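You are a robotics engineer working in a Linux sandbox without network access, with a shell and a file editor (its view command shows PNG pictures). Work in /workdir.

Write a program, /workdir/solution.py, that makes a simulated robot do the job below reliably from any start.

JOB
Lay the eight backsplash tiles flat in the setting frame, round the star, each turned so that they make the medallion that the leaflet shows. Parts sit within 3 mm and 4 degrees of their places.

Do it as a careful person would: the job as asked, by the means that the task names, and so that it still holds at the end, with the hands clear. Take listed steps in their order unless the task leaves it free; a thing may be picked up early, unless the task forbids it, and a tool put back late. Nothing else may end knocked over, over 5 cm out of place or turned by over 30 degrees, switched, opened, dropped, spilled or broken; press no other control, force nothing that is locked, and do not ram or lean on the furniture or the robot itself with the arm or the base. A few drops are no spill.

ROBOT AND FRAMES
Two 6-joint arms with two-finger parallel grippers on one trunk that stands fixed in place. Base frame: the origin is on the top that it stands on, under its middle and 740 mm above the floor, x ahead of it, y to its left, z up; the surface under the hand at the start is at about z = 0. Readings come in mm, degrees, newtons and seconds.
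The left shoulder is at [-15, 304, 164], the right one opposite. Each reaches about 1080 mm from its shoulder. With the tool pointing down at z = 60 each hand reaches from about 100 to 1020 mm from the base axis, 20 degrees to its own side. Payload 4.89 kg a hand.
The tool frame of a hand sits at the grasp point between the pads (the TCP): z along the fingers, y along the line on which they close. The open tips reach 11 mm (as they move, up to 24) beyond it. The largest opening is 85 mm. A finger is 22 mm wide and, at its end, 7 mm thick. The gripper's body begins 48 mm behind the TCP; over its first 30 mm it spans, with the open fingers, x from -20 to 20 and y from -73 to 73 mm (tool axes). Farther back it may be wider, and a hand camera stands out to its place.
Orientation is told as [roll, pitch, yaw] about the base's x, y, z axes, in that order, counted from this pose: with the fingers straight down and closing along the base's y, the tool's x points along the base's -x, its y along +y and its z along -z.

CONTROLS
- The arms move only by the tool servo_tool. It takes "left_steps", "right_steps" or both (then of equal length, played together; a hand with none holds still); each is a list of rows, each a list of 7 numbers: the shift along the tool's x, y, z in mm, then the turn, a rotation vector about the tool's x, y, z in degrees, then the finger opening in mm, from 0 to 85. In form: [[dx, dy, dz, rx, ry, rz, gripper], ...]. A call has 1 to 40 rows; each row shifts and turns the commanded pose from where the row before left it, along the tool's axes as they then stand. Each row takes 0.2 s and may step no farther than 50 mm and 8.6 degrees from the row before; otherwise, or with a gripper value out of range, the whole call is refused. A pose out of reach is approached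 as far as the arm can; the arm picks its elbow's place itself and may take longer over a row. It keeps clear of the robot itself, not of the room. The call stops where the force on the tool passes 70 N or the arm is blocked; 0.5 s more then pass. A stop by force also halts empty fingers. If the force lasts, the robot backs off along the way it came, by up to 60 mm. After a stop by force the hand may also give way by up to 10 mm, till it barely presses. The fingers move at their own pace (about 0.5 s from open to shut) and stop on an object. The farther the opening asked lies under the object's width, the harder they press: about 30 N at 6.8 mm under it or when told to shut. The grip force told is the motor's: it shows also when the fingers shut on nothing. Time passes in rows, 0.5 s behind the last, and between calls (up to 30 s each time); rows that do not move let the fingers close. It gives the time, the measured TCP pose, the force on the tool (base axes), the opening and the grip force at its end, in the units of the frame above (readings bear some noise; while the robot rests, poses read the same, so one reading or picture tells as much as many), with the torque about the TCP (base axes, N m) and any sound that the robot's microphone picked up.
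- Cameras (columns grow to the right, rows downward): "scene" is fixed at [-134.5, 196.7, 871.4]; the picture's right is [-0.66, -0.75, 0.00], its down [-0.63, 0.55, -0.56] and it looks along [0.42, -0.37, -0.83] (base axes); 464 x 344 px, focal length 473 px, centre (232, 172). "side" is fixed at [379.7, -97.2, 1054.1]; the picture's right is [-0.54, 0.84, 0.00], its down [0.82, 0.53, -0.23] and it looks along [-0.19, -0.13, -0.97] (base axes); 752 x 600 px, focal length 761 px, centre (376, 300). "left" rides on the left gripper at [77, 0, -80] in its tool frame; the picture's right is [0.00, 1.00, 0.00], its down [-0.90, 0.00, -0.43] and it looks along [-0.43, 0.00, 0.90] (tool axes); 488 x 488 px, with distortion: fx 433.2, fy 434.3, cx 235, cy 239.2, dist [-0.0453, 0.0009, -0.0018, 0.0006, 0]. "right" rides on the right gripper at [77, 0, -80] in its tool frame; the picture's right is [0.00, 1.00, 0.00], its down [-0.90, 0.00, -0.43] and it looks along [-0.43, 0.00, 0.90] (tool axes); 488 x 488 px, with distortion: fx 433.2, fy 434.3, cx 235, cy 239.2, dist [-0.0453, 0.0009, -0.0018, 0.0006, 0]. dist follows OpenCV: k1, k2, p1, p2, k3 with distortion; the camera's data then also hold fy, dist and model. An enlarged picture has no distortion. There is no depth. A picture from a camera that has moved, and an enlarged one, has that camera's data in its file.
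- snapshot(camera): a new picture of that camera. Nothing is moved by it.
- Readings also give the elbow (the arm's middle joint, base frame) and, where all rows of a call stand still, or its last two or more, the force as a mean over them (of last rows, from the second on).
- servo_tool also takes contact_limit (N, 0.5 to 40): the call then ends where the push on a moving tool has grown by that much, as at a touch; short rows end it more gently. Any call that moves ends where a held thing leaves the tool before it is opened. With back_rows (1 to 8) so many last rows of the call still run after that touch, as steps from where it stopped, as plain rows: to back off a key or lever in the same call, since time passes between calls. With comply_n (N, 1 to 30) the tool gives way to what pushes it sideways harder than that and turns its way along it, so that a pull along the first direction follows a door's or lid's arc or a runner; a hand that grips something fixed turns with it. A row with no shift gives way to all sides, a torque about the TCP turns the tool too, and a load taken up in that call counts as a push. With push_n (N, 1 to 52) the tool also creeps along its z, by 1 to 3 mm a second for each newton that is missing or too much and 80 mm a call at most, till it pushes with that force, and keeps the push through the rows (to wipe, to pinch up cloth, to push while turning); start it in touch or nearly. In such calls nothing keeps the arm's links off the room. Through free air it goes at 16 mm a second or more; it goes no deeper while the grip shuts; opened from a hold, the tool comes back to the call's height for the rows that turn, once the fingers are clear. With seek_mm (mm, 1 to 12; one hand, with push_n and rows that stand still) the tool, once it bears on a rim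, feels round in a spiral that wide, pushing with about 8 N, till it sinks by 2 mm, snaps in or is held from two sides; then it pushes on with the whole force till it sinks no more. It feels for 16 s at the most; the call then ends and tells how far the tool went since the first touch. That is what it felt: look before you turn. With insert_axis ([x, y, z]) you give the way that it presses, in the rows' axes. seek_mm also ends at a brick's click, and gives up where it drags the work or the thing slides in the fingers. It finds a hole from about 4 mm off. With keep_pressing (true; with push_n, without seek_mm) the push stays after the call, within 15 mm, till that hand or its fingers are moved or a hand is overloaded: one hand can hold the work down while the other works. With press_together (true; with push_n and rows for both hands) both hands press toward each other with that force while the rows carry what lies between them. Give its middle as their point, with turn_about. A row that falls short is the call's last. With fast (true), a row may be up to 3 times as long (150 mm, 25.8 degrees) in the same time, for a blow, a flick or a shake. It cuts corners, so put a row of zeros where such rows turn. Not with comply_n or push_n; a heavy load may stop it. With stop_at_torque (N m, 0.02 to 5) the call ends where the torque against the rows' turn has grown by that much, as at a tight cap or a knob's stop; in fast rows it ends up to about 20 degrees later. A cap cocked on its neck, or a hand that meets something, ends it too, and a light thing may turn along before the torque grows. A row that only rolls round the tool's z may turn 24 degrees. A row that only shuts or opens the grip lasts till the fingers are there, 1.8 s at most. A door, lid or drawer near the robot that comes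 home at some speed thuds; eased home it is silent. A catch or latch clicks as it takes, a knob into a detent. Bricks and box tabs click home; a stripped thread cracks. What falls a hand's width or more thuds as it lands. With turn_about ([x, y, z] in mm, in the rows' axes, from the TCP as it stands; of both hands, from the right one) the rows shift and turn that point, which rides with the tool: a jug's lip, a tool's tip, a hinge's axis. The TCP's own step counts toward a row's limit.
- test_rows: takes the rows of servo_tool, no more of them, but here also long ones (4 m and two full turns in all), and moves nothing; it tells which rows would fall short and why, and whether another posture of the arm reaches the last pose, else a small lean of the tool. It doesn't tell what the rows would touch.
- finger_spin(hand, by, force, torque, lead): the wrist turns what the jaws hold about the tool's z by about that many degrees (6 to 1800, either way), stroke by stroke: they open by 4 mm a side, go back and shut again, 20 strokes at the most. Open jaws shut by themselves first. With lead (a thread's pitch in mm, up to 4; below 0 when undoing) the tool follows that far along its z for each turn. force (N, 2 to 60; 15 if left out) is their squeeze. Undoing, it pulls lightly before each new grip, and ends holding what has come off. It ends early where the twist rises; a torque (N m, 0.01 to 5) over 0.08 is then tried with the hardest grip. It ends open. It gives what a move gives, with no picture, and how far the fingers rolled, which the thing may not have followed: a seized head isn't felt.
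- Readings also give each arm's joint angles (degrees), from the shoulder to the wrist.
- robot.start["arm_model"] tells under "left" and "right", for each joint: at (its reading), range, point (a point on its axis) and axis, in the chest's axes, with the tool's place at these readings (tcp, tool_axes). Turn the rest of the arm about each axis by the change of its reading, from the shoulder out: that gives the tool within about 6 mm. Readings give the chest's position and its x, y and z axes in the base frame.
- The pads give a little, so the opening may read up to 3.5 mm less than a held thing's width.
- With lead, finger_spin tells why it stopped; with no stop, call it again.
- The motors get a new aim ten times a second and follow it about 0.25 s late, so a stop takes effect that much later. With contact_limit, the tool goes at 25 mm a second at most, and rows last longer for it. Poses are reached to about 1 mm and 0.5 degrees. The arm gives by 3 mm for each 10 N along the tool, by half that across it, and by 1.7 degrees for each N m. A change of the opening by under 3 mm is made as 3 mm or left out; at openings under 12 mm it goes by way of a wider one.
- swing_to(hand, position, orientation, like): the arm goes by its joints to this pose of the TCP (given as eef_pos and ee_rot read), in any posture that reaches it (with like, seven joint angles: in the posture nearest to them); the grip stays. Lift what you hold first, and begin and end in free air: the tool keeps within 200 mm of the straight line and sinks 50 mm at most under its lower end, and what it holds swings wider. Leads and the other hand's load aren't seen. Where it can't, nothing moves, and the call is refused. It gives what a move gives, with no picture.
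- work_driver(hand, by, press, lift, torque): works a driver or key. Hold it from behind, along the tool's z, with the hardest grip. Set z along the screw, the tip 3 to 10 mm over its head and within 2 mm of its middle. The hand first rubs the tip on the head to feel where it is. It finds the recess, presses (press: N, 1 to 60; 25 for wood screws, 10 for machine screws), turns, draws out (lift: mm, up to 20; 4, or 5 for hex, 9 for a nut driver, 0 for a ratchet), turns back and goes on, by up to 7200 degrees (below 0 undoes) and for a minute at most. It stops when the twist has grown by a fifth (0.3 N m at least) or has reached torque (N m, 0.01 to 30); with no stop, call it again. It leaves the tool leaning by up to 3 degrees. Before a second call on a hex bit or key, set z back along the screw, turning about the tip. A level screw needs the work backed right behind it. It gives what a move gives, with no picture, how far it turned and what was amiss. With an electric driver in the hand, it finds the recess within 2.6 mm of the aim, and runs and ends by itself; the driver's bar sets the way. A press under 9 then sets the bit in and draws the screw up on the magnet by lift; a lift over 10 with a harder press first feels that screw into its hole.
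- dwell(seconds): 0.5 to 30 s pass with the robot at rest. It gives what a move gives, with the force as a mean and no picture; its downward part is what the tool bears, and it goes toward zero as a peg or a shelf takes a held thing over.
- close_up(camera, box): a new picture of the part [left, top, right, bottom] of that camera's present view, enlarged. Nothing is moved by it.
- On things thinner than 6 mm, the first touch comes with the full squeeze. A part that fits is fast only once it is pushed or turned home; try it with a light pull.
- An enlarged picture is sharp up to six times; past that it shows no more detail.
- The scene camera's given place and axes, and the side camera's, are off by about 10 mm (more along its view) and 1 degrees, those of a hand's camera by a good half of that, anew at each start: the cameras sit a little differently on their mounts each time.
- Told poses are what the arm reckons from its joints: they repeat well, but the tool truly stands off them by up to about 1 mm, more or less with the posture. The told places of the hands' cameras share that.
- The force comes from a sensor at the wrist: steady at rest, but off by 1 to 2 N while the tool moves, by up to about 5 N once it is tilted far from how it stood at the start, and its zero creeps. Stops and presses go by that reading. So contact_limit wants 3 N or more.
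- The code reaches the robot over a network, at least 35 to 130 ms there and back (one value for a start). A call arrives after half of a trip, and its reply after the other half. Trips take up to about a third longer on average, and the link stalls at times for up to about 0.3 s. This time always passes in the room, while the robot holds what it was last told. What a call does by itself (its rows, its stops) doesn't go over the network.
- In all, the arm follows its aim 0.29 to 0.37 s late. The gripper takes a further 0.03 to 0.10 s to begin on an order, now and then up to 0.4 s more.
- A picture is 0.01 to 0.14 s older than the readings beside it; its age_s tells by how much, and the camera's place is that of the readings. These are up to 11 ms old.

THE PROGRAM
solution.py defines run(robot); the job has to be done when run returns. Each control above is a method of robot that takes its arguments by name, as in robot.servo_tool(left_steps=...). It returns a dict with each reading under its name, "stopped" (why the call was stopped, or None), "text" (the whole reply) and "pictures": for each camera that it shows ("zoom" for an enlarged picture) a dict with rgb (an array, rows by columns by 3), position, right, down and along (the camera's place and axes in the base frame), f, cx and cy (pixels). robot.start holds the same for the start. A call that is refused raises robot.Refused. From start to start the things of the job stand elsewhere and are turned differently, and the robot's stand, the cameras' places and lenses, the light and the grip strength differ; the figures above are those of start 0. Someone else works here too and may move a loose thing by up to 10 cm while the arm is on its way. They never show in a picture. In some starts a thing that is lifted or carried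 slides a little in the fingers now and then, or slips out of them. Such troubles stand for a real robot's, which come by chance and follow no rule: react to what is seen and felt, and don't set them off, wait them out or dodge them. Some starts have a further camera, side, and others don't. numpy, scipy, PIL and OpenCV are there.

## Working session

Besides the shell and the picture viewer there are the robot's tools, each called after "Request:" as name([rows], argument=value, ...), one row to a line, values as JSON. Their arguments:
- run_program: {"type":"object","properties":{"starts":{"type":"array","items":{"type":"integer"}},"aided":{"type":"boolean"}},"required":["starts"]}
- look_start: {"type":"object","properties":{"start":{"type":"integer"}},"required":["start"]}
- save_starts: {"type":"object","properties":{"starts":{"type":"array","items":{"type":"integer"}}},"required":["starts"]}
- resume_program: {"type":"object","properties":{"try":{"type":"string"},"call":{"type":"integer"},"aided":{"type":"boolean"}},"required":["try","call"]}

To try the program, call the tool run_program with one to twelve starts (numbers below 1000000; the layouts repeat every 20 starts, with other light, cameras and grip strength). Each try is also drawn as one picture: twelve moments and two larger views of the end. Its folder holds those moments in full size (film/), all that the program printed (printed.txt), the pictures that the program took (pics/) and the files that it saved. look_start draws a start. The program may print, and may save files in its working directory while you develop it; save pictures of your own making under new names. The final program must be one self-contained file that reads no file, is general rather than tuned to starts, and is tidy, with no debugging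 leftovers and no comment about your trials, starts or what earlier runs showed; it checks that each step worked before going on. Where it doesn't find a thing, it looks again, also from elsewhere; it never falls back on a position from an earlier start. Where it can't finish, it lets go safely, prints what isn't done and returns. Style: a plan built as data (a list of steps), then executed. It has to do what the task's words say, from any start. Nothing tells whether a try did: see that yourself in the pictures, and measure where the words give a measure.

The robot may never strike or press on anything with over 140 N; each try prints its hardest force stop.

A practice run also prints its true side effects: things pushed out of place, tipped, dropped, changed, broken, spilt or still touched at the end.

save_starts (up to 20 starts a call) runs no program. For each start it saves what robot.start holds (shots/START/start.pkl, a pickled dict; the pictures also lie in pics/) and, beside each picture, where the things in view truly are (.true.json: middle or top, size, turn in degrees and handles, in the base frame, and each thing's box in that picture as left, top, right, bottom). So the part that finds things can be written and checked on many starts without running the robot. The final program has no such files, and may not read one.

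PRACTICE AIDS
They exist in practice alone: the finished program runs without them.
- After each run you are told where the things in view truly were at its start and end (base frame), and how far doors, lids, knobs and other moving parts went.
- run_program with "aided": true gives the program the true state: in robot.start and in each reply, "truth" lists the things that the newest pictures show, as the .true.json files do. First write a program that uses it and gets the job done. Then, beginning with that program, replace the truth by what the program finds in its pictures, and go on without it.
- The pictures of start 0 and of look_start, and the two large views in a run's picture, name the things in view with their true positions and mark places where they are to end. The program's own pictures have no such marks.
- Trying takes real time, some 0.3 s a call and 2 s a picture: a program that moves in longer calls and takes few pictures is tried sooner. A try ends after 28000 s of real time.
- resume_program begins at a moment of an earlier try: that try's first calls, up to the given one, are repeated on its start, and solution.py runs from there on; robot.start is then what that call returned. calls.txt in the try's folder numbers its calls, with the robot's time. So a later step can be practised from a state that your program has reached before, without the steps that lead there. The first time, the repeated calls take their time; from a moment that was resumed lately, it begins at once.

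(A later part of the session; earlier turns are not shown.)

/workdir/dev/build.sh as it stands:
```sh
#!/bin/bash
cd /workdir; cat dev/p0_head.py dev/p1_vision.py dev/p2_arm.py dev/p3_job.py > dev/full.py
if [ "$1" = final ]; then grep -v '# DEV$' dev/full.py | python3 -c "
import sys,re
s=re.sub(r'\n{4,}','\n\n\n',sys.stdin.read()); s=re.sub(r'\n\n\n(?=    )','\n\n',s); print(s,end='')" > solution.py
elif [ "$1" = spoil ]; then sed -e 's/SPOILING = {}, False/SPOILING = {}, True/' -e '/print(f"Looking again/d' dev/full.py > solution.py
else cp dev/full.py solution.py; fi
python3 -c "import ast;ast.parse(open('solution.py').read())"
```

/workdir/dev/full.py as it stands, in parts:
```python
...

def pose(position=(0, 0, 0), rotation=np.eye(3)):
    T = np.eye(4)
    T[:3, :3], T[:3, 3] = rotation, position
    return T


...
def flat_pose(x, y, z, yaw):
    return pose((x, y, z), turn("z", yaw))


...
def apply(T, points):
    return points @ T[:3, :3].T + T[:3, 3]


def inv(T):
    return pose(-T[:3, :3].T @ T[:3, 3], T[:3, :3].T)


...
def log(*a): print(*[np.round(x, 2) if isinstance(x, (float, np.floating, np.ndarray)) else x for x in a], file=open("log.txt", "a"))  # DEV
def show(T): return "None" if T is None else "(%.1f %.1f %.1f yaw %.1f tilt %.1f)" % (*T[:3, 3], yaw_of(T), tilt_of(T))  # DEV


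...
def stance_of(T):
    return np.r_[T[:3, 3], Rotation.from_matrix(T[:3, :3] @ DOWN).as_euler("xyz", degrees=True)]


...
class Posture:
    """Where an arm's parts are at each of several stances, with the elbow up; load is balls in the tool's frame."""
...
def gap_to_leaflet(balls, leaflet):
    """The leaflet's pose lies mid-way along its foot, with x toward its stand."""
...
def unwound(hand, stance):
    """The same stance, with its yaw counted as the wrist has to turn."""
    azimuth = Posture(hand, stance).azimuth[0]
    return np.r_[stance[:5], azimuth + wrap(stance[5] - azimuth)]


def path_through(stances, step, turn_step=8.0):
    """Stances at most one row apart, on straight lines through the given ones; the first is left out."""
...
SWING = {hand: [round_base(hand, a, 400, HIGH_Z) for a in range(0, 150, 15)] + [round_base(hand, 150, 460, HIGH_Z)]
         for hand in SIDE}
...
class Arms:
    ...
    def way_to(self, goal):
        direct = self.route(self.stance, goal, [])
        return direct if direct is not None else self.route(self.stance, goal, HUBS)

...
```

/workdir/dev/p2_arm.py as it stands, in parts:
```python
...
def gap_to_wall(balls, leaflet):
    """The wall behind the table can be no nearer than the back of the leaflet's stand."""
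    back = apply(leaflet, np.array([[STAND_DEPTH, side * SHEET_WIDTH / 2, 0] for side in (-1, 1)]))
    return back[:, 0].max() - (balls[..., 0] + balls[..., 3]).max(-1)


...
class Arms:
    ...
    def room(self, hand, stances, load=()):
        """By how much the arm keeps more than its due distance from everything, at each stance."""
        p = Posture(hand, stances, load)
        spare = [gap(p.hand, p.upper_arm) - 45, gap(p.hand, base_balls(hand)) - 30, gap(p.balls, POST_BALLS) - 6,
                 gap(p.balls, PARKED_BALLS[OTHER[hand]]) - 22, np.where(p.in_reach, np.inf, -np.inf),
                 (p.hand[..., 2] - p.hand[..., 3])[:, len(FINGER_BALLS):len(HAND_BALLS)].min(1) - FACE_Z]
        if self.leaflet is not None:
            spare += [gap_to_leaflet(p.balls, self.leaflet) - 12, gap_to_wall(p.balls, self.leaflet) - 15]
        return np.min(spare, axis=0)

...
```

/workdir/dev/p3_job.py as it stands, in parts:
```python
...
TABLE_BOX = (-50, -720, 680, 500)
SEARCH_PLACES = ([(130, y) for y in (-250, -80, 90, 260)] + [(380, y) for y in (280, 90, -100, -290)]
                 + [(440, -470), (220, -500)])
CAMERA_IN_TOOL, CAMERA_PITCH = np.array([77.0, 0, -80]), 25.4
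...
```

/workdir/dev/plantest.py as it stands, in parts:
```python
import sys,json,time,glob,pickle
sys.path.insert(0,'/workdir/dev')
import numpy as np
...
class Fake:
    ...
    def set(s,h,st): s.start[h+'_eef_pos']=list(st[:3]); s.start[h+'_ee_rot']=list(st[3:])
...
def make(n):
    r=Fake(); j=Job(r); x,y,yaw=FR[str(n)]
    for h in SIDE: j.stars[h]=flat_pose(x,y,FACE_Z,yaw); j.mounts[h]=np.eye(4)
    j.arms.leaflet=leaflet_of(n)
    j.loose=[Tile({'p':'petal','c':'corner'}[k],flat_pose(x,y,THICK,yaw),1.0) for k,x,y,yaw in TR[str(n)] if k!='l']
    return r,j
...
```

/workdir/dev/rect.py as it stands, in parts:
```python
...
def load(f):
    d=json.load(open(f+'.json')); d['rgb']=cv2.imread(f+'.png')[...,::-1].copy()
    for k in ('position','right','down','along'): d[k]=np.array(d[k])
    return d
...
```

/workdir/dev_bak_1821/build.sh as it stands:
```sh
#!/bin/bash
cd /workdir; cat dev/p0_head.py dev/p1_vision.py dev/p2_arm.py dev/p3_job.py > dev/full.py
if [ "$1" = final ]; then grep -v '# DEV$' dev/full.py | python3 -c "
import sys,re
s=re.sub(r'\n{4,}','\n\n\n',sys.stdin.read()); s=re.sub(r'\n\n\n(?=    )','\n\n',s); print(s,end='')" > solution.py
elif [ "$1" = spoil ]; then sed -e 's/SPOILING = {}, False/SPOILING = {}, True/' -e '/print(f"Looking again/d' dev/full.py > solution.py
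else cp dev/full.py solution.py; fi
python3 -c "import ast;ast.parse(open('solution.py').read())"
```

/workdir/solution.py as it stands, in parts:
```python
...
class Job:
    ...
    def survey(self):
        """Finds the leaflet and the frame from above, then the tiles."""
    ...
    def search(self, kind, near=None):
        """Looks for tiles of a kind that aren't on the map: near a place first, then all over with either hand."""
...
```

```bash
cd /workdir; grep -E "leaflet|TEST|calib" runs/021_start2007/log.txt | cut -c1-200; cat > dev/t13.py <<'E'
import sys; sys.path.insert(0,'/workdir/dev')
from plantest import *
S.log=lambda *a:None
run,n=sys.argv[1],int(sys.argv[2])
r,j=make(n); true=j.arms.leaflet; print('true',show(true))
l=[x for x in open(f'/workdir/runs/{run}/log.txt') if x.startswith('leaflet')][-1].replace('(','').split(); j.arms.leaflet=flat_pose(float(l[2]),float(l[3]),0,float(l[6]))
prev=None
for f in sorted(glob.glob(f'/workdir/runs/{run}/pics/*.json'))[4:]:
    d=json.load(open(f)); h='left' if 'left' in f else 'right'
    A=np.column_stack([d['right'],d['down'],d['along']]); M=np.column_stack([[0,1,0],[-.903,0,-.429],[-.429,0,.903]])
    R=Rotation.from_matrix(A@M.T).as_matrix(); st=unwound(h,stance_of(pose(d['position']-R@CAMERA_IN_TOOL,R)))
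    j.arms.hand=h
    if not prev or prev[0]!=h: prev=(h,SWING[h][0])
    r.set(h,prev[1]); p=j.arms.way_to(st)
    if p is not None:
        fine=path_through([prev[1],*p],5,1)
        P=Posture(h,fine); g=gap_to_leaflet(P.balls,true); i=g.argmin()
        each=[gap_to_leaflet(P.balls[i:i+1,k:k+1],true)[0] for k in range(P.balls.shape[1])]
        if g.min()<30: print(f[-14:-5],len(p),g.min().round(1),fine[i].round(),'ball',np.argmin(each),apply(inv(true),P.balls[i,np.argmin(each),:3]).round())
    prev=(h,st)
E
python3 dev/t13.py 021_start2007 7; for n in 17 18 5 19; do python3 dev/t13.py 021_start$n $n; done;  python3 -c "
import cv2,glob,numpy as np
fs=sorted(glob.glob('runs/021_start2007/film/*.png')); print(fs)
ims=[cv2.imread(f) for f in fs]
ims=[cv2.resize(i,(480,300),interpolation=cv2.INTER_AREA) for i in ims]
cv2.imwrite('pics/z.png',np.vstack([np.hstack(ims[i:i+4]) for i in range(0,12,4)]))"
```

```text
leaflet 0.84 (438.0 -186.0 0.0 yaw 2.0 tilt 0.0)
calibrated right 6 [-4.25 -0.38  3.15] [ 0.3   0.22 -0.13] (245.0 -100.0 27.0 yaw 0.2 tilt 0.0) 0.28
leaflet 0.81 (432.0 -186.0 0.0 yaw 2.0 tilt 0.0)
TEST 6 right hand would fall short: row 6 (row 6: the arm would meet the robot's body; short by 5.0 mm and 0.0 degrees; no clear posture reaches the last pose from here; it does with the tool turned b
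calibrated left 6 [-3.03 -2.09 -9.2 ] [-0.03 -0.34  0.04] (245.3 -99.6 27.0 yaw 0.2 tilt 0.0) 0.28
true (431.6 -186.4 0.0 yaw 2.0 tilt 0.0)
/243_left 8 29.6 [430.   3. 209.   0.  45.  64.] ball 4 [ 63. 192. 238.]
/260_left 6 13.8 [ 429. -312.  169.   -0.   60.   94.] ball 22 [ 52. 235. 213.]
/264_left 13 17.8 [ 426. -293.  158.    0.   65.   93.] ball 35 [ 38. 248. 177.]
/270_left 7 18.6 [ 299. -340.  157.    1.   65.   64.] ball 22 [ 32. 206. 196.]
true (452.5 -190.0 0.0 yaw 0.0 tilt 0.0)
/262_left 11 26.9 [ 394. -334.  172.   -1.   59.   76.] ball 22 [ 41. 222. 230.]
true (460.2 -266.6 0.0 yaw 16.0 tilt 0.0)
/238_left 8 29.4 [429.   3. 208.   0.  45.  65.] ball 4 [101. 258. 237.]
/242_left 7 14.3 [424. -29. 211.  -0.  43.  65.] ball 4 [ 87. 227. 242.]
/248_left 36 26.4 [ 406. -175.  208.   -0.   45.   30.] ball 13 [ 91. 134. 329.]
/259_left 6 16.0 [ 430. -350.  188.   -1.   49.   95.] ball 22 [ 87. 242. 278.]
/262_left 14 25.0 [ 330. -340.  188.   -0.   53.   58.] ball 22 [ 92. 249. 301.]
/269_left 7 29.0 [ 298. -339.  157.    1.   65.   65.] ball 35 [ 55. 269. 195.]
true (456.6 -146.9 0.0 yaw -12.0 tilt 0.0)
138_right 31 22.0 [ 399. -415.  208.    0.   46.   26.] ball 13 [  97. -200.  329.]
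/262_left 56 19.6 [355. -37. 209.   0.  58. -13.] ball 17 [ 94.  77. 319.]
true (500.2 -186.8 0.0 yaw 7.0 tilt 0.0)
/256_left 7 27.6 [ 477. -359.  204.    0.   47.   70.] ball 22 [ 91. 160. 333.]
['runs/021_start2007/film/00_0s.png', 'runs/021_start2007/film/01_21s.png', 'runs/021_start2007/film/02_50s.png', 'runs/021_start2007/film/03_69s.png', 'runs/021_start2007/film/04_90s.png', 'runs/021_start2007/film/05_116s.png', 'runs/021_start2007/film/06_145s.png', 'runs/021_start2007/film/07_178s.png', 'runs/021_start2007/film/08_214s.png', 'runs/021_start2007/film/09_254s.png', 'runs/021_start2007/film/10_315s.png', 'runs/021_start2007/film/11_363s.png']
```

```bash
cd /workdir; python3 - <<'E'
import cv2,glob,numpy as np
fs=sorted(glob.glob('runs/021_start2007/film/*.png'))
ims=[cv2.imread(f) for f in fs]
cv2.imwrite('pics/z.png',np.hstack([cv2.resize(i,None,fx=1.5,fy=1.5) for i in (ims[9],ims[10])]))
g=[cv2.resize(cv2.cvtColor(i,cv2.COLOR_BGR2GRAY).astype(np.float32),None,fx=5,fy=5,interpolation=cv2.INTER_CUBIC) for i in ims]
t=g[-1][5*315:5*360,5*425:5*545]
for f,x in zip(fs,g):
    r=cv2.matchTemplate(x[5*310:5*365,5*420:5*550],t,cv2.TM_CCOEFF_NORMED); print(f[-12:],(np.array(np.unravel_index(r.argmax(),r.shape))-25)/5,r.max().round(2))
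E
grep -n snapshot runs/021_start2007/calls.txt | tail -12 | tr '\n' ' '; ls runs/021_start2007/pics | grep png | tail -12 | tr '\n' ' '
```

```text
lm/00_0s.png [-0.2 -0.2] 0.97
m/01_21s.png [-0.2 -0.4] 0.96
m/02_50s.png [-0.2 -0.4] 0.94
m/03_69s.png [-0.2 -0.4] 0.94
m/04_90s.png [-0.2 -0.2] 0.96
/05_116s.png [-0.2 -0.2] 0.96
/06_145s.png [-0.2 -0.2] 0.97
/07_178s.png [0. 0.] 0.93
/08_214s.png [-0.2 -0.4] 0.95
/09_254s.png [-0.2 -0.4] 0.95
/10_315s.png [-0.2 -0.4] 0.95
/11_363s.png [0. 0.] 1.0
201:201 302.6 s snapshot 204:204 307.3 s snapshot 207:207 312.8 s snapshot 210:210 317.6 s snapshot 213:213 322.4 s snapshot 216:216 325.9 s snapshot 219:219 336.1 s snapshot 223:223 348.6 s snapshot 226:226 351.2 s snapshot 229:229 356.2 s snapshot 232:232 360.0 s snapshot 235:235 363.2 s snapshot 233_left.png 236_left.png 239_left.png 243_left.png 246_left.png 249_left.png 253_left.png 257_left.png 260_left.png 264_left.png 267_left.png 270_left.png 
```

View /workdir/pics/z.png

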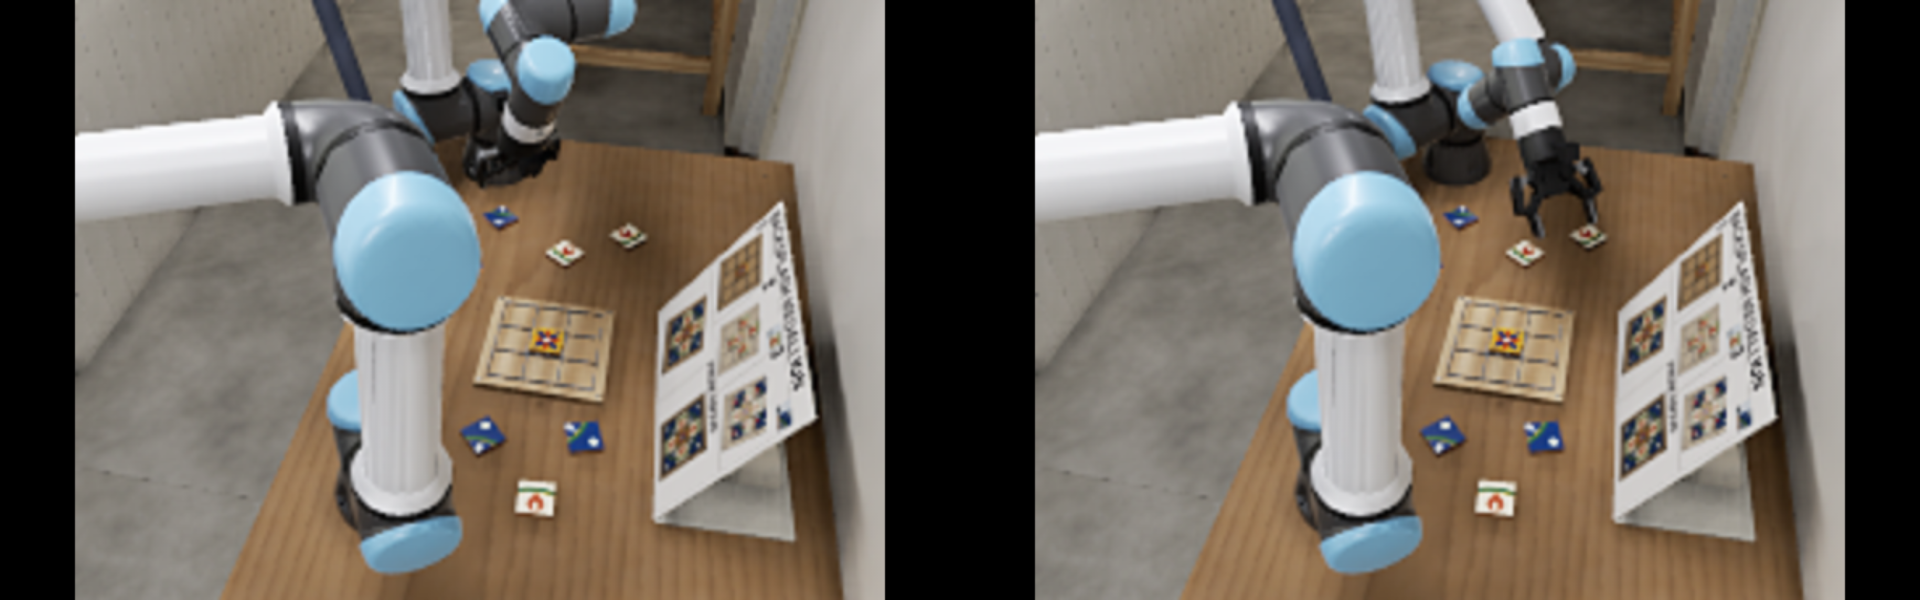

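```bash
cd /workdir; python3 - <<'E'
def rep(a,b):
    global s
    assert s.count(a)==1,(a,s.count(a)); s=s.replace(a,b)
p='dev/p2_arm.py'; s=open(p).read()
rep('''            spare += [gap_to_leaflet(p.balls, self.leaflet) - 12, gap_to_wall(p.balls, self.leaflet) - 15]
''','''            berth = np.interp(p.balls[..., 2:3], [40, 200], [12, 42])  # only the fingers may come close
            balls = p.balls + berth * [0, 0, 0, 1]
            spare += [gap_to_leaflet(balls, self.leaflet), gap_to_wall(balls, self.leaflet)]
''')
open(p,'w').write(s)
E
dev/build.sh; cat >> solution.py <<'E'


def run(robot):
    job = Job(robot)
    job.survey()
    job.missing = lambda kind: 1
    job.search("petal")
    print(len(job.loose), [(t.kind[0], *t.pose[:2, 3].round().astype(int).tolist()) for t in job.loose])
E
(cd dev; python3 mc.py 12 400 > /tmp/a.txt 2>&1 & python3 t8.py 0 1 2 3 4 5 6 7 8 9 10 11 12 13 14 15 16 17 18 19 > /tmp/b.txt 2>&1; python3 t12.py 7 4 18; wait); cat /tmp/a.txt; cut -c1-160 /tmp/b.txt
```

```text
400 {'lay': 376, 'shift lay': 24}
0 rrrrrlll {'free': (64, [421, -17, 68, 0, 0, 0]), 'grasp': (44, [421, -17, 24, 0, 0, 0]), 'carry': (33, [434, -207, 60, 0, 0, 0])}
1 rrrlllllTr {'free': (97, [324, 68, 68, 0, 0, -167]), 'grasp': (77, [324, 68, 24, 0, 0, -167]), 'carry': (76, [351, -10, 60, 0, 0, 180])}
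2 rrrlllll {'free': (86, [385, -242, 68, 0, 0, 33]), 'grasp': (65, [385, -242, 24, 0, 0, 33]), 'carry': (26, [434, -189, 60, 0, 0, -90])}
3 rrrlllll {'free': (84, [341, 27, 73, 0, 0, -164]), 'grasp': (71, [378, -294, 24, 0, 0, 68]), 'carry': (35, [435, -253, 60, 0, 0, 38])}
4 rrrlllll {'free': (37, [451, -298, 72, 0, 0, 98]), 'grasp': (86, [518, -385, 24, 0, 0, 101]), 'carry': (52, [435, -287, 60, 0, 0, 1])}
5 rrlllllr {'free': (66, [425, 108, 68, 0, 0, -97]), 'grasp': (49, [425, 108, 24, 0, 0, -97]), 'carry': (68, [338, -225, 60, 0, 0, 69])}
6 rrrrrrrl {'free': (53, [405, -184, 68, 0, 0, 109]), 'grasp': (33, [405, -184, 24, 0, 0, 109]), 'carry': (46, [405, -184, 60, 0, 0, 86])}
7 rrlllllr {'free': (79, [328, -275, 68, 0, 0, -73]), 'grasp': (58, [328, -275, 24, 0, 0, -73]), 'carry': (30, [382, -20, 60, 0, 0, -4])}
8 rrrrrrrl {'free': (79, [376, -266, 68, 0, 0, 6]), 'grasp': (59, [376, -266, 24, 0, 0, 6]), 'carry': (59, [374, -259, 60, 0, 0, 14])}
9 rrllllll {'free': (72, [412, -327, 68, 0, 0, -83]), 'grasp': (51, [412, -327, 24, 0, 0, -83]), 'carry': (49, [433, -32, 60, 0, 0, 0])}
10 rrrlllll {'free': (75, [358, 37, 68, 0, 0, -141]), 'grasp': (57, [358, 37, 24, 0, 0, -141]), 'carry': (22, [420, 22, 60, 0, 0, -1])}
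11 rrrrTrrrrl {'free': (77, [368, -241, 72, 0, 0, 72]), 'grasp': (65, [381, 157, 24, 0, 0, -75]), 'carry': (27, [436, -94, 60, 0, 0, 0])}
12 rrrlllll {'free': (76, [400, 154, 68, 0, 0, 144]), 'grasp': (56, [400, 154, 24, 0, 0, 144]), 'carry': (83, [353, -191, 60, 0, 0, -171])}
13 rrrlllll {'free': (58, [382, -319, 68, 0, 0, -68]), 'grasp': (39, [382, -319, 24, 0, 0, -68]), 'carry': (39, [436, 5, 60, 0, 0, 0])}
14 rrrrrrrl {'free': (54, [393, -411, 68, 0, 0, 128]), 'grasp': (35, [393, -411, 24, 0, 0, 128]), 'carry': (52, [378, -316, 60, 0, 0, 147])}
15 rrrrTlllll {'free': (83, [335, -173, 77, 0, 0, -91]), 'grasp': (99, [362, 50, 24, 0, 0, -2]), 'carry': (36, [435, -290, 60, 0, 0, 90])}
16 rrrllllr {'free': (65, [411, -250, 68, 0, 0, 7]), 'grasp': (45, [411, -250, 24, 0, 0, 7]), 'carry': (32, [436, -187, 60, 0, 0, 0])}
17 rrlrTrrrrr {'free': (62, [400, -329, 68, 0, 0, 2]), 'grasp': (42, [400, -329, 24, 0, 0, 2]), 'carry': (41, [396, -326, 60, 0, 0, -6])}
18 rrrllllr {'free': (41, [367, 22, 71, 0, 0, -132]), 'grasp': (63, [410, 61, 24, 0, 0, -116]), 'carry': (39, [350, -79, 60, 0, 0, -2])}
19 rrllllll {'free': (60, [424, -281, 68, 0, 0, -77]), 'grasp': (40, [424, -281, 24, 0, 0, -77]), 'carry': (65, [412, -260, 60, 0, 0, -79])}
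```

View /workdir/pics/z.png

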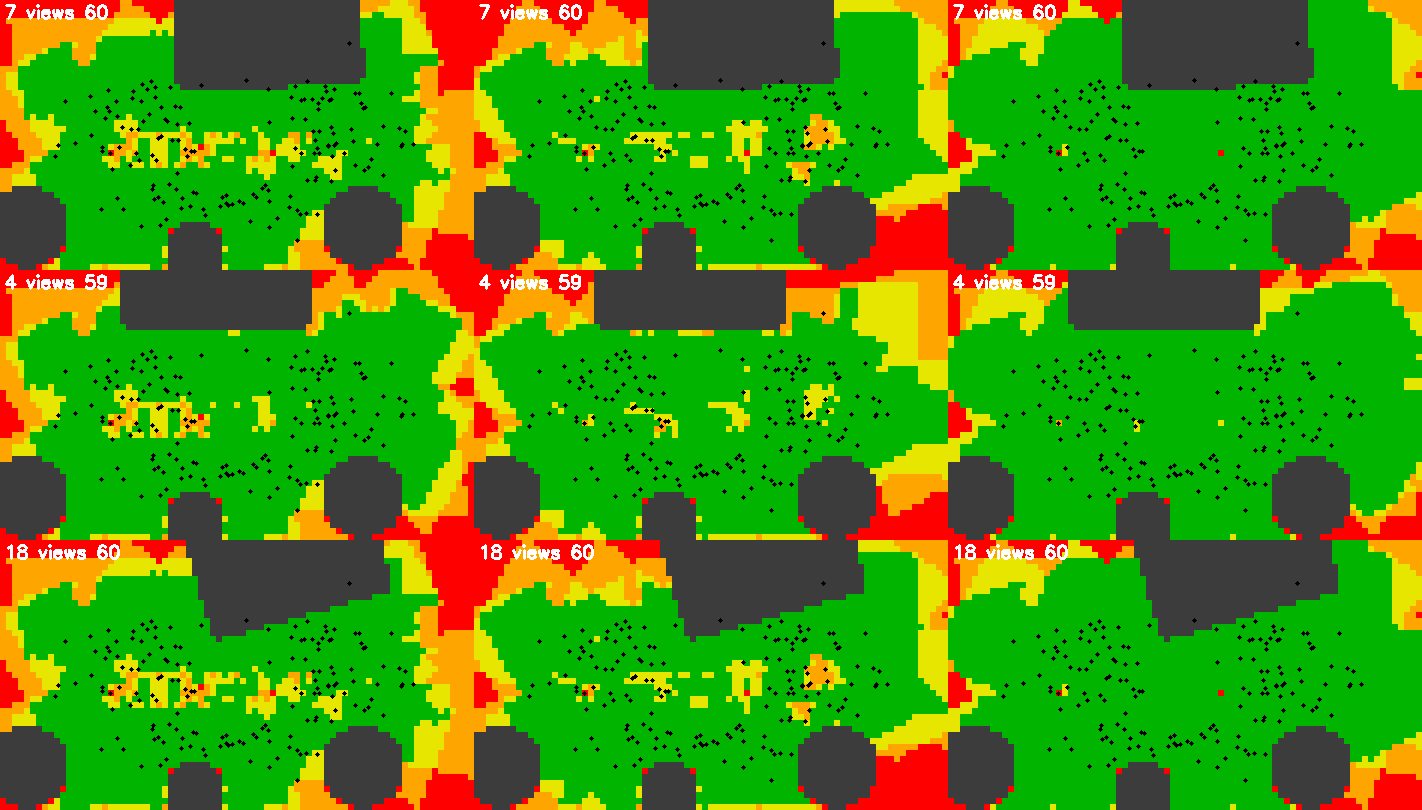

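```bash
cd /workdir; python3 - <<'E'
def rep(a,b):
    global s
    assert s.count(a)==1,(a,s.count(a)); s=s.replace(a,b)
p='dev/p3_job.py'; s=open(p).read()
rep('''SEARCH_PLACES = ([(130, y) for y in (-250, -80, 90, 260)] + [(380, y) for y in (280, 90, -100, -290)]
''','''SEARCH_PLACES = ([(130, y) for y in (-250, -80, 90, 260)] + [(330, y) for y in (280, 90, -100, -290)]
''')
open(p,'w').write(s)
E
dev/build.sh; cat >> solution.py <<'E'


def run(robot):
    job = Job(robot)
    job.survey()
    job.missing = lambda kind: 1
    job.search("petal")
    print(len(job.loose), [(t.kind[0], *t.pose[:2, 3].round().astype(int).tolist()) for t in job.loose])
E
python3 dev/t12.py 7 4 18
```

```text
(no output)
```

View /workdir/pics/z.png

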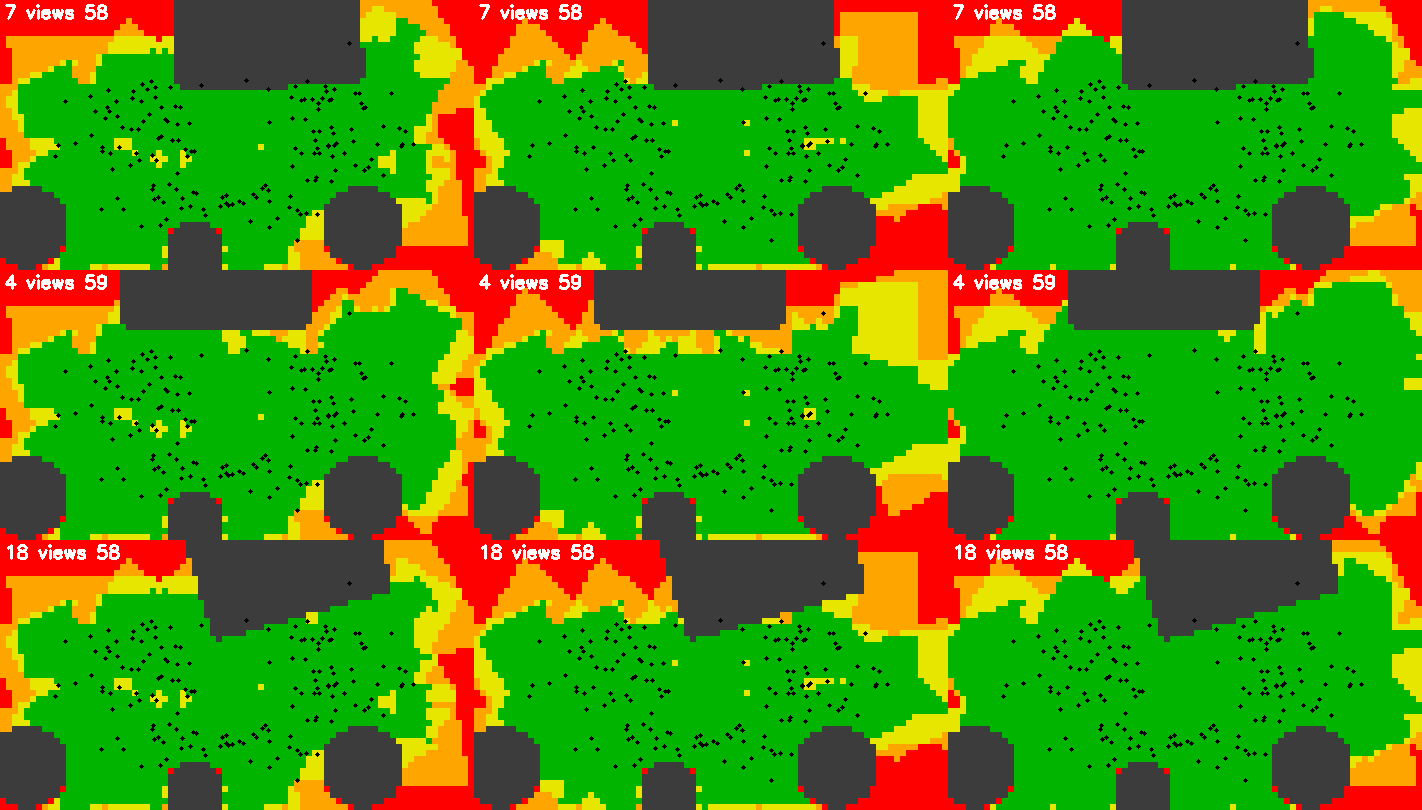

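Request:
run_program(starts=[2007,18,17])

```text
start 2007: the program ran to its end; ended at 394 s after 232 calls; force stops 0; side effects: none; picture: runs/022_start2007/film.png
truly, at the start (base frame, mm): petal tile middle [244.0, 147.0, 6.0], turned 143.0 degrees; petal tile middle [27.0, -255.0, 6.0], turned 160.0 degrees; petal tile middle [359.0, 220.0, 6.0], turned -132.0 degrees; petal tile middle [273.0, -396.0, 6.0], turned 4.0 degrees; corner tile middle [176.0, -301.0, 6.0], turned -47.0 degrees; corner tile middle [65.0, 87.0, 6.0], turned 116.0 degrees; corner tile middle [103.0, 233.0, 6.0], turned 137.0 degrees; corner tile middle [328.0, -275.0, 6.0], turned -163.0 degrees; leaflet middle [528.0, -183.0, 133.0], turned -88.0 degrees
truly, at the end (base frame, mm): petal tile middle [244.0, 147.0, 6.0], turned 143.0 degrees; petal tile middle [27.0, -255.0, 6.0], turned 160.0 degrees; petal tile middle [359.0, 220.0, 6.0], turned -132.0 degrees; petal tile middle [273.0, -396.0, 6.0], turned 4.0 degrees; corner tile middle [176.0, -301.0, 6.0], turned -47.0 degrees; corner tile middle [65.0, 87.0, 6.0], turned 116.0 degrees; corner tile middle [103.0, 233.0, 6.0], turned 137.0 degrees; corner tile middle [328.0, -275.0, 6.0], turned -163.0 degrees; leaflet middle [528.0, -183.0, 133.0], turned -88.0 degrees
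8 [('p', 27, -255), ('c', 65, 88), ('c', 103, 234), ('p', 359, 220), ('p', 245, 147), ('c', 328, -275), ('c', 177, -300), ('p', 274, -395)]

start 18: the program ran to its end; ended at 388 s after 228 calls; force stops 0; side effects: none; picture: runs/022_start18/film.png
truly, at the start (base frame, mm): petal tile middle [89.0, -25.0, 6.0], turned -93.0 degrees; petal tile middle [118.0, -121.0, 6.0], turned 111.0 degrees; petal tile middle [350.0, 250.0, 6.0], turned -103.0 degrees; petal tile middle [92.0, -306.0, 6.0], turned 44.0 degrees; corner tile middle [276.0, -302.0, 6.0], turned 6.0 degrees; corner tile middle [410.0, 61.0, 6.0], turned 64.0 degrees; corner tile middle [193.0, 44.0, 6.0], turned 159.0 degrees; corner tile middle [298.0, -526.0, 6.0], turned -130.0 degrees; leaflet middle [553.0, -240.0, 133.0], turned -74.0 degrees
truly, at the end (base frame, mm): petal tile middle [89.0, -25.0, 6.0], turned -93.0 degrees; petal tile middle [118.0, -121.0, 6.0], turned 111.0 degrees; petal tile middle [350.0, 250.0, 6.0], turned -103.0 degrees; petal tile middle [92.0, -306.0, 6.0], turned 44.0 degrees; corner tile middle [276.0, -302.0, 6.0], turned 6.0 degrees; corner tile middle [410.0, 61.0, 6.0], turned 64.0 degrees; corner tile middle [193.0, 44.0, 6.0], turned 159.0 degrees; corner tile middle [298.0, -526.0, 6.0], turned -130.0 degrees; leaflet middle [553.0, -240.0, 133.0], turned -74.0 degrees
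8 [('p', 92, -309), ('p', 119, -121), ('p', 89, -25), ('c', 195, 46), ('p', 353, 252), ('c', 413, 62), ('c', 279, -302), ('c', 302, -529)]

start 17: the program ran to its end; ended at 393 s after 229 calls; force stops 0; side effects: none; picture: runs/022_start17/film.png
truly, at the start (base frame, mm): petal tile middle [253.0, 25.0, 6.0], turned 100.0 degrees; petal tile middle [237.0, -344.0, 6.0], turned 8.0 degrees; petal tile middle [375.0, 134.0, 6.0], turned 134.0 degrees; petal tile middle [267.0, -547.0, 6.0], turned 122.0 degrees; corner tile middle [134.0, -154.0, 6.0], turned 35.0 degrees; corner tile middle [121.0, 80.0, 6.0], turned -36.0 degrees; corner tile middle [244.0, 212.0, 6.0], turned 31.0 degrees; corner tile middle [400.0, -329.0, 6.0], turned -88.0 degrees; leaflet middle [549.0, -190.0, 133.0], turned -90.0 degrees
truly, at the end (base frame, mm): petal tile middle [253.0, 25.0, 6.0], turned 100.0 degrees; petal tile middle [237.0, -344.0, 6.0], turned 8.0 degrees; petal tile middle [375.0, 134.0, 6.0], turned 134.0 degrees; petal tile middle [267.0, -547.0, 6.0], turned 122.0 degrees; corner tile middle [134.0, -154.0, 6.0], turned 35.0 degrees; corner tile middle [121.0, 80.0, 6.0], turned -36.0 degrees; corner tile middle [244.0, 212.0, 6.0], turned 31.0 degrees; corner tile middle [400.0, -329.0, 6.0], turned -88.0 degrees; leaflet middle [549.0, -190.0, 133.0], turned -90.0 degrees
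8 [('c', 123, 82), ('p', 374, 138), ('c', 243, 214), ('c', 135, -153), ('p', 253, 26), ('c', 400, -326), ('p', 268, -543), ('p', 238, -341)]
```

```bash
cd /workdir; dev/build.sh final; awk 'length>120{print FNR": "length}' solution.py; grep -nE "DEV|log\(|show\(|SPOIL|spoil|[^_]open\(" solution.py; md5sum solution.py; cp solution.py dev/final_v2.py
```

```text
7771fa72d091a15951e0a0f7fdb88ede  solution.py
```

Request:
run_program(starts=[3010,3011,3012,3013,3014,3015,3016,3017,3018,3019])

```text
start 3010: the program ran to its end; ended at 308 s after 225 calls; force stops 0; side effects: none; picture: runs/023_start3010/film.png
truly, at the start (base frame, mm): petal tile middle [323.0, 128.0, 6.0], turned 27.0 degrees; petal tile middle [209.0, -433.0, 6.0], turned 153.0 degrees; petal tile middle [386.0, 261.0, 6.0], turned -145.0 degrees; petal tile middle [311.0, -471.0, 6.0], turned 58.0 degrees; corner tile middle [94.0, -279.0, 6.0], turned 157.0 degrees; corner tile middle [214.0, 162.0, 6.0], turned 9.0 degrees; corner tile middle [358.0, 37.0, 6.0], turned 129.0 degrees; corner tile middle [300.0, -297.0, 6.0], turned -99.0 degrees; leaflet middle [580.0, -146.0, 133.0], turned -82.0 degrees
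truly, at the end (base frame, mm): petal tile middle [296.0, -94.0, 21.0], turned 0.0 degrees; petal tile middle [239.0, -150.0, 21.0], turned 90.0 degrees; petal tile middle [352.0, -150.0, 21.0], turned -90.0 degrees; petal tile middle [295.0, -207.0, 21.0], turned 180.0 degrees; corner tile middle [238.0, -207.0, 21.0], turned 91.0 degrees; corner tile middle [238.0, -93.0, 21.0], turned 1.0 degrees; corner tile middle [352.0, -93.0, 21.0], turned -90.0 degrees; corner tile middle [352.0, -207.0, 21.0], turned -180.0 degrees
All eight tiles lie in their pockets, and the hands are clear.

start 3011: the program ran to its end; ended at 315 s after 214 calls; force stops 0; side effects: none; picture: runs/023_start3011/film.png
truly, at the start (base frame, mm): petal tile middle [107.0, 34.0, 6.0], turned 131.0 degrees; petal tile middle [261.0, -515.0, 6.0], turned -82.0 degrees; petal tile middle [287.0, 84.0, 6.0], turned -173.0 degrees; petal tile middle [116.0, -93.0, 6.0], turned -143.0 degrees; corner tile middle [377.0, -336.0, 6.0], turned -87.0 degrees; corner tile middle [250.0, 8.0, 6.0], turned -84.0 degrees; corner tile middle [381.0, 157.0, 6.0], turned -75.0 degrees; corner tile middle [263.0, -333.0, 6.0], turned -110.0 degrees; leaflet middle [572.0, -87.0, 133.0], turned -92.0 degrees
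truly, at the end (base frame, mm): petal tile middle [351.0, -150.0, 21.0], turned -90.0 degrees; petal tile middle [294.0, -206.0, 21.0], turned -180.0 degrees; petal tile middle [295.0, -94.0, 21.0], turned 0.0 degrees; petal tile middle [238.0, -149.0, 21.0], turned 90.0 degrees; corner tile middle [351.0, -206.0, 21.0], turned -179.0 degrees; corner tile middle [353.0, -94.0, 21.0], turned -90.0 degrees; corner tile middle [238.0, -93.0, 21.0], turned 1.0 degrees; corner tile middle [238.0, -207.0, 21.0], turned 90.0 degrees
Looking again: stopped in row 5 (right hand): the held thing left the tool; the commanded pose is now the measured one.
All eight tiles lie in their pockets, and the hands are clear.

start 3012: the program ran to its end; ended at 378 s after 251 calls; force stops 0; side effects: none; picture: runs/023_start3012/film.png
truly, at the start (base frame, mm): petal tile middle [61.0, 134.0, 6.0], turned 130.0 degrees; petal tile middle [104.0, -21.0, 6.0], turned -54.0 degrees; petal tile middle [400.0, 154.0, 6.0], turned 54.0 degrees; petal tile middle [293.0, -347.0, 6.0], turned 41.0 degrees; corner tile middle [245.0, -265.0, 6.0], turned -8.0 degrees; corner tile middle [303.0, 158.0, 6.0], turned 64.0 degrees; corner tile middle [205.0, 207.0, 6.0], turned -74.0 degrees; corner tile middle [380.0, -273.0, 6.0], turned -15.0 degrees; leaflet middle [597.0, 34.0, 133.0], turned -94.0 degrees
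truly, at the end (base frame, mm): petal tile middle [239.0, -50.0, 21.0], turned 90.0 degrees; petal tile middle [352.0, -50.0, 21.0], turned -90.0 degrees; petal tile middle [296.0, 6.0, 21.0], turned 0.0 degrees; petal tile middle [295.0, -106.0, 21.0], turned -180.0 degrees; corner tile middle [238.0, -107.0, 21.0], turned 90.0 degrees; corner tile middle [238.0, 7.0, 21.0], turned 0.0 degrees; corner tile middle [351.0, 8.0, 21.0], turned -90.0 degrees; corner tile middle [351.0, -106.0, 21.0], turned -180.0 degrees; leaflet middle [597.0, 34.0, 133.0], turned -94.0 degrees
Looking again: stopped in row 10 (right hand): the held thing left the tool; the commanded pose is now the measured one.
All eight tiles lie in their pockets, and the hands are clear.

start 3013: the program ran to its end; ended at 257 s after 186 calls; force stops 0; side effects: none; picture: runs/023_start3013/film.png
truly, at the start (base frame, mm): petal tile middle [258.0, 231.0, 6.0], turned 23.0 degrees; petal tile middle [213.0, -400.0, 6.0], turned 101.0 degrees; petal tile middle [385.0, 100.0, 6.0], turned -81.0 degrees; petal tile middle [360.0, -427.0, 6.0], turned -159.0 degrees; corner tile middle [322.0, -186.0, 6.0], turned 90.0 degrees; corner tile middle [227.0, 139.0, 6.0], turned -49.0 degrees; corner tile middle [128.0, 102.0, 6.0], turned 57.0 degrees; corner tile middle [382.0, -319.0, 6.0], turned -158.0 degrees; leaflet middle [578.0, -79.0, 133.0], turned -96.0 degrees
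truly, at the end (base frame, mm): petal tile middle [295.0, 6.0, 21.0], turned 0.0 degrees; petal tile middle [238.0, -51.0, 21.0], turned 90.0 degrees; petal tile middle [352.0, -50.0, 21.0], turned -91.0 degrees; petal tile middle [294.0, -106.0, 21.0], turned -180.0 degrees; corner tile middle [238.0, -107.0, 21.0], turned 90.0 degrees; corner tile middle [238.0, 7.0, 21.0], turned 1.0 degrees; corner tile middle [351.0, 7.0, 21.0], turned -90.0 degrees; corner tile middle [353.0, -107.0, 21.0], turned -180.0 degrees
All eight tiles lie in their pockets, and the hands are clear.

start 3014: the program ran to its end; ended at 312 s after 197 calls; force stops 0; side effects: none; picture: runs/023_start3014/film.png
truly, at the start (base frame, mm): petal tile middle [317.0, 43.0, 6.0], turned 81.0 degrees; petal tile middle [393.0, -411.0, 6.0], turned -142.0 degrees; petal tile middle [154.0, 46.0, 6.0], turned 73.0 degrees; petal tile middle [354.0, -309.0, 6.0], turned 162.0 degrees; corner tile middle [175.0, -342.0, 6.0], turned -169.0 degrees; corner tile middle [289.0, 259.0, 6.0], turned -21.0 degrees; corner tile middle [237.0, 18.0, 6.0], turned 86.0 degrees; corner tile middle [307.0, -511.0, 6.0], turned 102.0 degrees; leaflet middle [567.0, -165.0, 133.0], turned -92.0 degrees
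truly, at the end (base frame, mm): petal tile middle [294.0, -93.0, 21.0], turned 0.0 degrees; petal tile middle [295.0, -206.0, 21.0], turned -179.0 degrees; petal tile middle [239.0, -151.0, 21.0], turned 90.0 degrees; petal tile middle [351.0, -151.0, 21.0], turned -90.0 degrees; corner tile middle [352.0, -207.0, 21.0], turned -180.0 degrees; corner tile middle [352.0, -93.0, 21.0], turned -91.0 degrees; corner tile middle [237.0, -92.0, 21.0], turned 0.0 degrees; corner tile middle [238.0, -208.0, 21.0], turned 89.0 degrees; leaflet middle [567.0, -165.0, 133.0], turned -92.0 degrees
Looking again: the tile isn't where it was seen.
All eight tiles lie in their pockets, and the hands are clear.

start 3015: the program ran to its end; ended at 300 s after 203 calls; force stops 0; side effects: none; picture: runs/023_start3015/film.png
truly, at the start (base frame, mm): petal tile middle [309.0, 182.0, 6.0], turned 32.0 degrees; petal tile middle [403.0, -348.0, 6.0], turned -3.0 degrees; petal tile middle [105.0, 179.0, 6.0], turned -167.0 degrees; petal tile middle [188.0, -470.0, 6.0], turned -75.0 degrees; corner tile middle [265.0, -349.0, 6.0], turned -147.0 degrees; corner tile middle [362.0, 50.0, 6.0], turned 178.0 degrees; corner tile middle [248.0, 1.0, 6.0], turned 177.0 degrees; corner tile middle [91.0, -263.0, 6.0], turned -36.0 degrees; leaflet middle [568.0, -33.0, 133.0], turned -100.0 degrees
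truly, at the end (base frame, mm): petal tile middle [295.0, -94.0, 21.0], turned 0.0 degrees; petal tile middle [351.0, -151.0, 21.0], turned -90.0 degrees; petal tile middle [239.0, -149.0, 21.0], turned 90.0 degrees; petal tile middle [294.0, -207.0, 21.0], turned -180.0 degrees; corner tile middle [352.0, -206.0, 21.0], turned -180.0 degrees; corner tile middle [353.0, -93.0, 21.0], turned -90.0 degrees; corner tile middle [238.0, -93.0, 21.0], turned -1.0 degrees; corner tile middle [238.0, -208.0, 21.0], turned 91.0 degrees; leaflet middle [568.0, -33.0, 133.0], turned -100.0 degrees
All eight tiles lie in their pockets, and the hands are clear.

start 3016: the program ran to its end; ended at 326 s after 224 calls; force stops 0; side effects: none; picture: runs/023_start3016/film.png
truly, at the start (base frame, mm): petal tile middle [78.0, 71.0, 6.0], turned -110.0 degrees; petal tile middle [427.0, -129.0, 6.0], turned 90.0 degrees; petal tile middle [408.0, 99.0, 6.0], turned -6.0 degrees; petal tile middle [300.0, -312.0, 6.0], turned -69.0 degrees; corner tile middle [81.0, -206.0, 6.0], turned -32.0 degrees; corner tile middle [118.0, -78.0, 6.0], turned 160.0 degrees; corner tile middle [265.0, 341.0, 6.0], turned 17.0 degrees; corner tile middle [411.0, -250.0, 6.0], turned 97.0 degrees; leaflet middle [592.0, -92.0, 133.0], turned -97.0 degrees
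truly, at the end (base frame, mm): petal tile middle [238.0, -51.0, 21.0], turned 89.0 degrees; petal tile middle [295.0, -107.0, 21.0], turned -180.0 degrees; petal tile middle [295.0, 6.0, 21.0], turned 0.0 degrees; petal tile middle [351.0, -50.0, 21.0], turned -90.0 degrees; corner tile middle [239.0, 7.0, 21.0], turned 1.0 degrees; corner tile middle [238.0, -107.0, 21.0], turned 90.0 degrees; corner tile middle [352.0, 7.0, 21.0], turned -90.0 degrees; corner tile middle [352.0, -107.0, 21.0], turned -180.0 degrees; leaflet middle [592.0, -92.0, 133.0], turned -97.0 degrees
Looking again: stopped in row 5 (left hand): the held thing left the tool; the commanded pose is now the measured one.
Looking again: stopped in row 6 (right hand): the held thing left the tool; the commanded pose is now the measured one.
All eight tiles lie in their pockets, and the hands are clear.

start 3017: the program ran to its end; ended at 322 s after 216 calls; force stops 0; side effects: none; picture: runs/023_start3017/film.png
truly, at the start (base frame, mm): petal tile middle [253.0, 25.0, 6.0], turned 100.0 degrees; petal tile middle [237.0, -344.0, 6.0], turned 8.0 degrees; petal tile middle [375.0, 134.0, 6.0], turned 134.0 degrees; petal tile middle [267.0, -547.0, 6.0], turned 122.0 degrees; corner tile middle [134.0, -154.0, 6.0], turned 35.0 degrees; corner tile middle [121.0, 80.0, 6.0], turned -36.0 degrees; corner tile middle [244.0, 212.0, 6.0], turned 31.0 degrees; corner tile middle [400.0, -329.0, 6.0], turned -88.0 degrees; leaflet middle [549.0, -190.0, 133.0], turned -90.0 degrees
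truly, at the end (base frame, mm): petal tile middle [239.0, -151.0, 21.0], turned 90.0 degrees; petal tile middle [296.0, -207.0, 21.0], turned -180.0 degrees; petal tile middle [295.0, -93.0, 21.0], turned 0.0 degrees; petal tile middle [351.0, -150.0, 21.0], turned -90.0 degrees; corner tile middle [238.0, -93.0, 21.0], turned 0.0 degrees; corner tile middle [353.0, -94.0, 21.0], turned -90.0 degrees; corner tile middle [237.0, -207.0, 21.0], turned 90.0 degrees; corner tile middle [352.0, -207.0, 21.0], turned 180.0 degrees; leaflet middle [549.0, -190.0, 133.0], turned -90.0 degrees
Looking again: the tile isn't where it was seen.
All eight tiles lie in their pockets, and the hands are clear.

start 3018: the program ran to its end; ended at 309 s after 198 calls; force stops 0; side effects: none; picture: runs/023_start3018/film.png
truly, at the start (base frame, mm): petal tile middle [89.0, -25.0, 6.0], turned -93.0 degrees; petal tile middle [118.0, -121.0, 6.0], turned 111.0 degrees; petal tile middle [350.0, 250.0, 6.0], turned -103.0 degrees; petal tile middle [92.0, -306.0, 6.0], turned 44.0 degrees; corner tile middle [276.0, -302.0, 6.0], turned 6.0 degrees; corner tile middle [410.0, 61.0, 6.0], turned 64.0 degrees; corner tile middle [193.0, 44.0, 6.0], turned 159.0 degrees; corner tile middle [298.0, -526.0, 6.0], turned -130.0 degrees; leaflet middle [553.0, -241.0, 133.0], turned -74.0 degrees
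truly, at the end (base frame, mm): petal tile middle [295.0, -207.0, 21.0], turned -180.0 degrees; petal tile middle [239.0, -151.0, 21.0], turned 90.0 degrees; petal tile middle [352.0, -149.0, 21.0], turned -90.0 degrees; petal tile middle [295.0, -93.0, 21.0], turned 0.0 degrees; corner tile middle [238.0, -207.0, 21.0], turned 91.0 degrees; corner tile middle [351.0, -93.0, 21.0], turned -89.0 degrees; corner tile middle [238.0, -94.0, 21.0], turned 0.0 degrees; corner tile middle [352.0, -206.0, 21.0], turned 180.0 degrees; leaflet middle [553.0, -241.0, 133.0], turned -74.0 degrees
Looking again: the tile isn't where it was seen.
All eight tiles lie in their pockets, and the hands are clear.

start 3019: the program ran to its end; ended at 276 s after 189 calls; force stops 0; side effects: none; picture: runs/023_start3019/film.png
truly, at the start (base frame, mm): petal tile middle [277.0, 42.0, 6.0], turned 97.0 degrees; petal tile middle [245.0, -374.0, 6.0], turned -179.0 degrees; petal tile middle [270.0, 300.0, 6.0], turned -88.0 degrees; petal tile middle [58.0, -186.0, 6.0], turned 13.0 degrees; corner tile middle [211.0, -243.0, 6.0], turned 51.0 degrees; corner tile middle [403.0, 119.0, 6.0], turned 7.0 degrees; corner tile middle [135.0, 92.0, 6.0], turned -171.0 degrees; corner tile middle [424.0, -281.0, 6.0], turned -167.0 degrees; leaflet middle [596.0, -175.0, 133.0], turned -83.0 degrees
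truly, at the end (base frame, mm): petal tile middle [295.0, -43.0, 21.0], turned 0.0 degrees; petal tile middle [295.0, -157.0, 21.0], turned 180.0 degrees; petal tile middle [351.0, -101.0, 21.0], turned -90.0 degrees; petal tile middle [238.0, -100.0, 21.0], turned 90.0 degrees; corner tile middle [238.0, -156.0, 21.0], turned 90.0 degrees; corner tile middle [352.0, -43.0, 21.0], turned -90.0 degrees; corner tile middle [238.0, -43.0, 21.0], turned 0.0 degrees; corner tile middle [353.0, -157.0, 21.0], turned 180.0 degrees
All eight tiles lie in their pockets, and the hands are clear.
```

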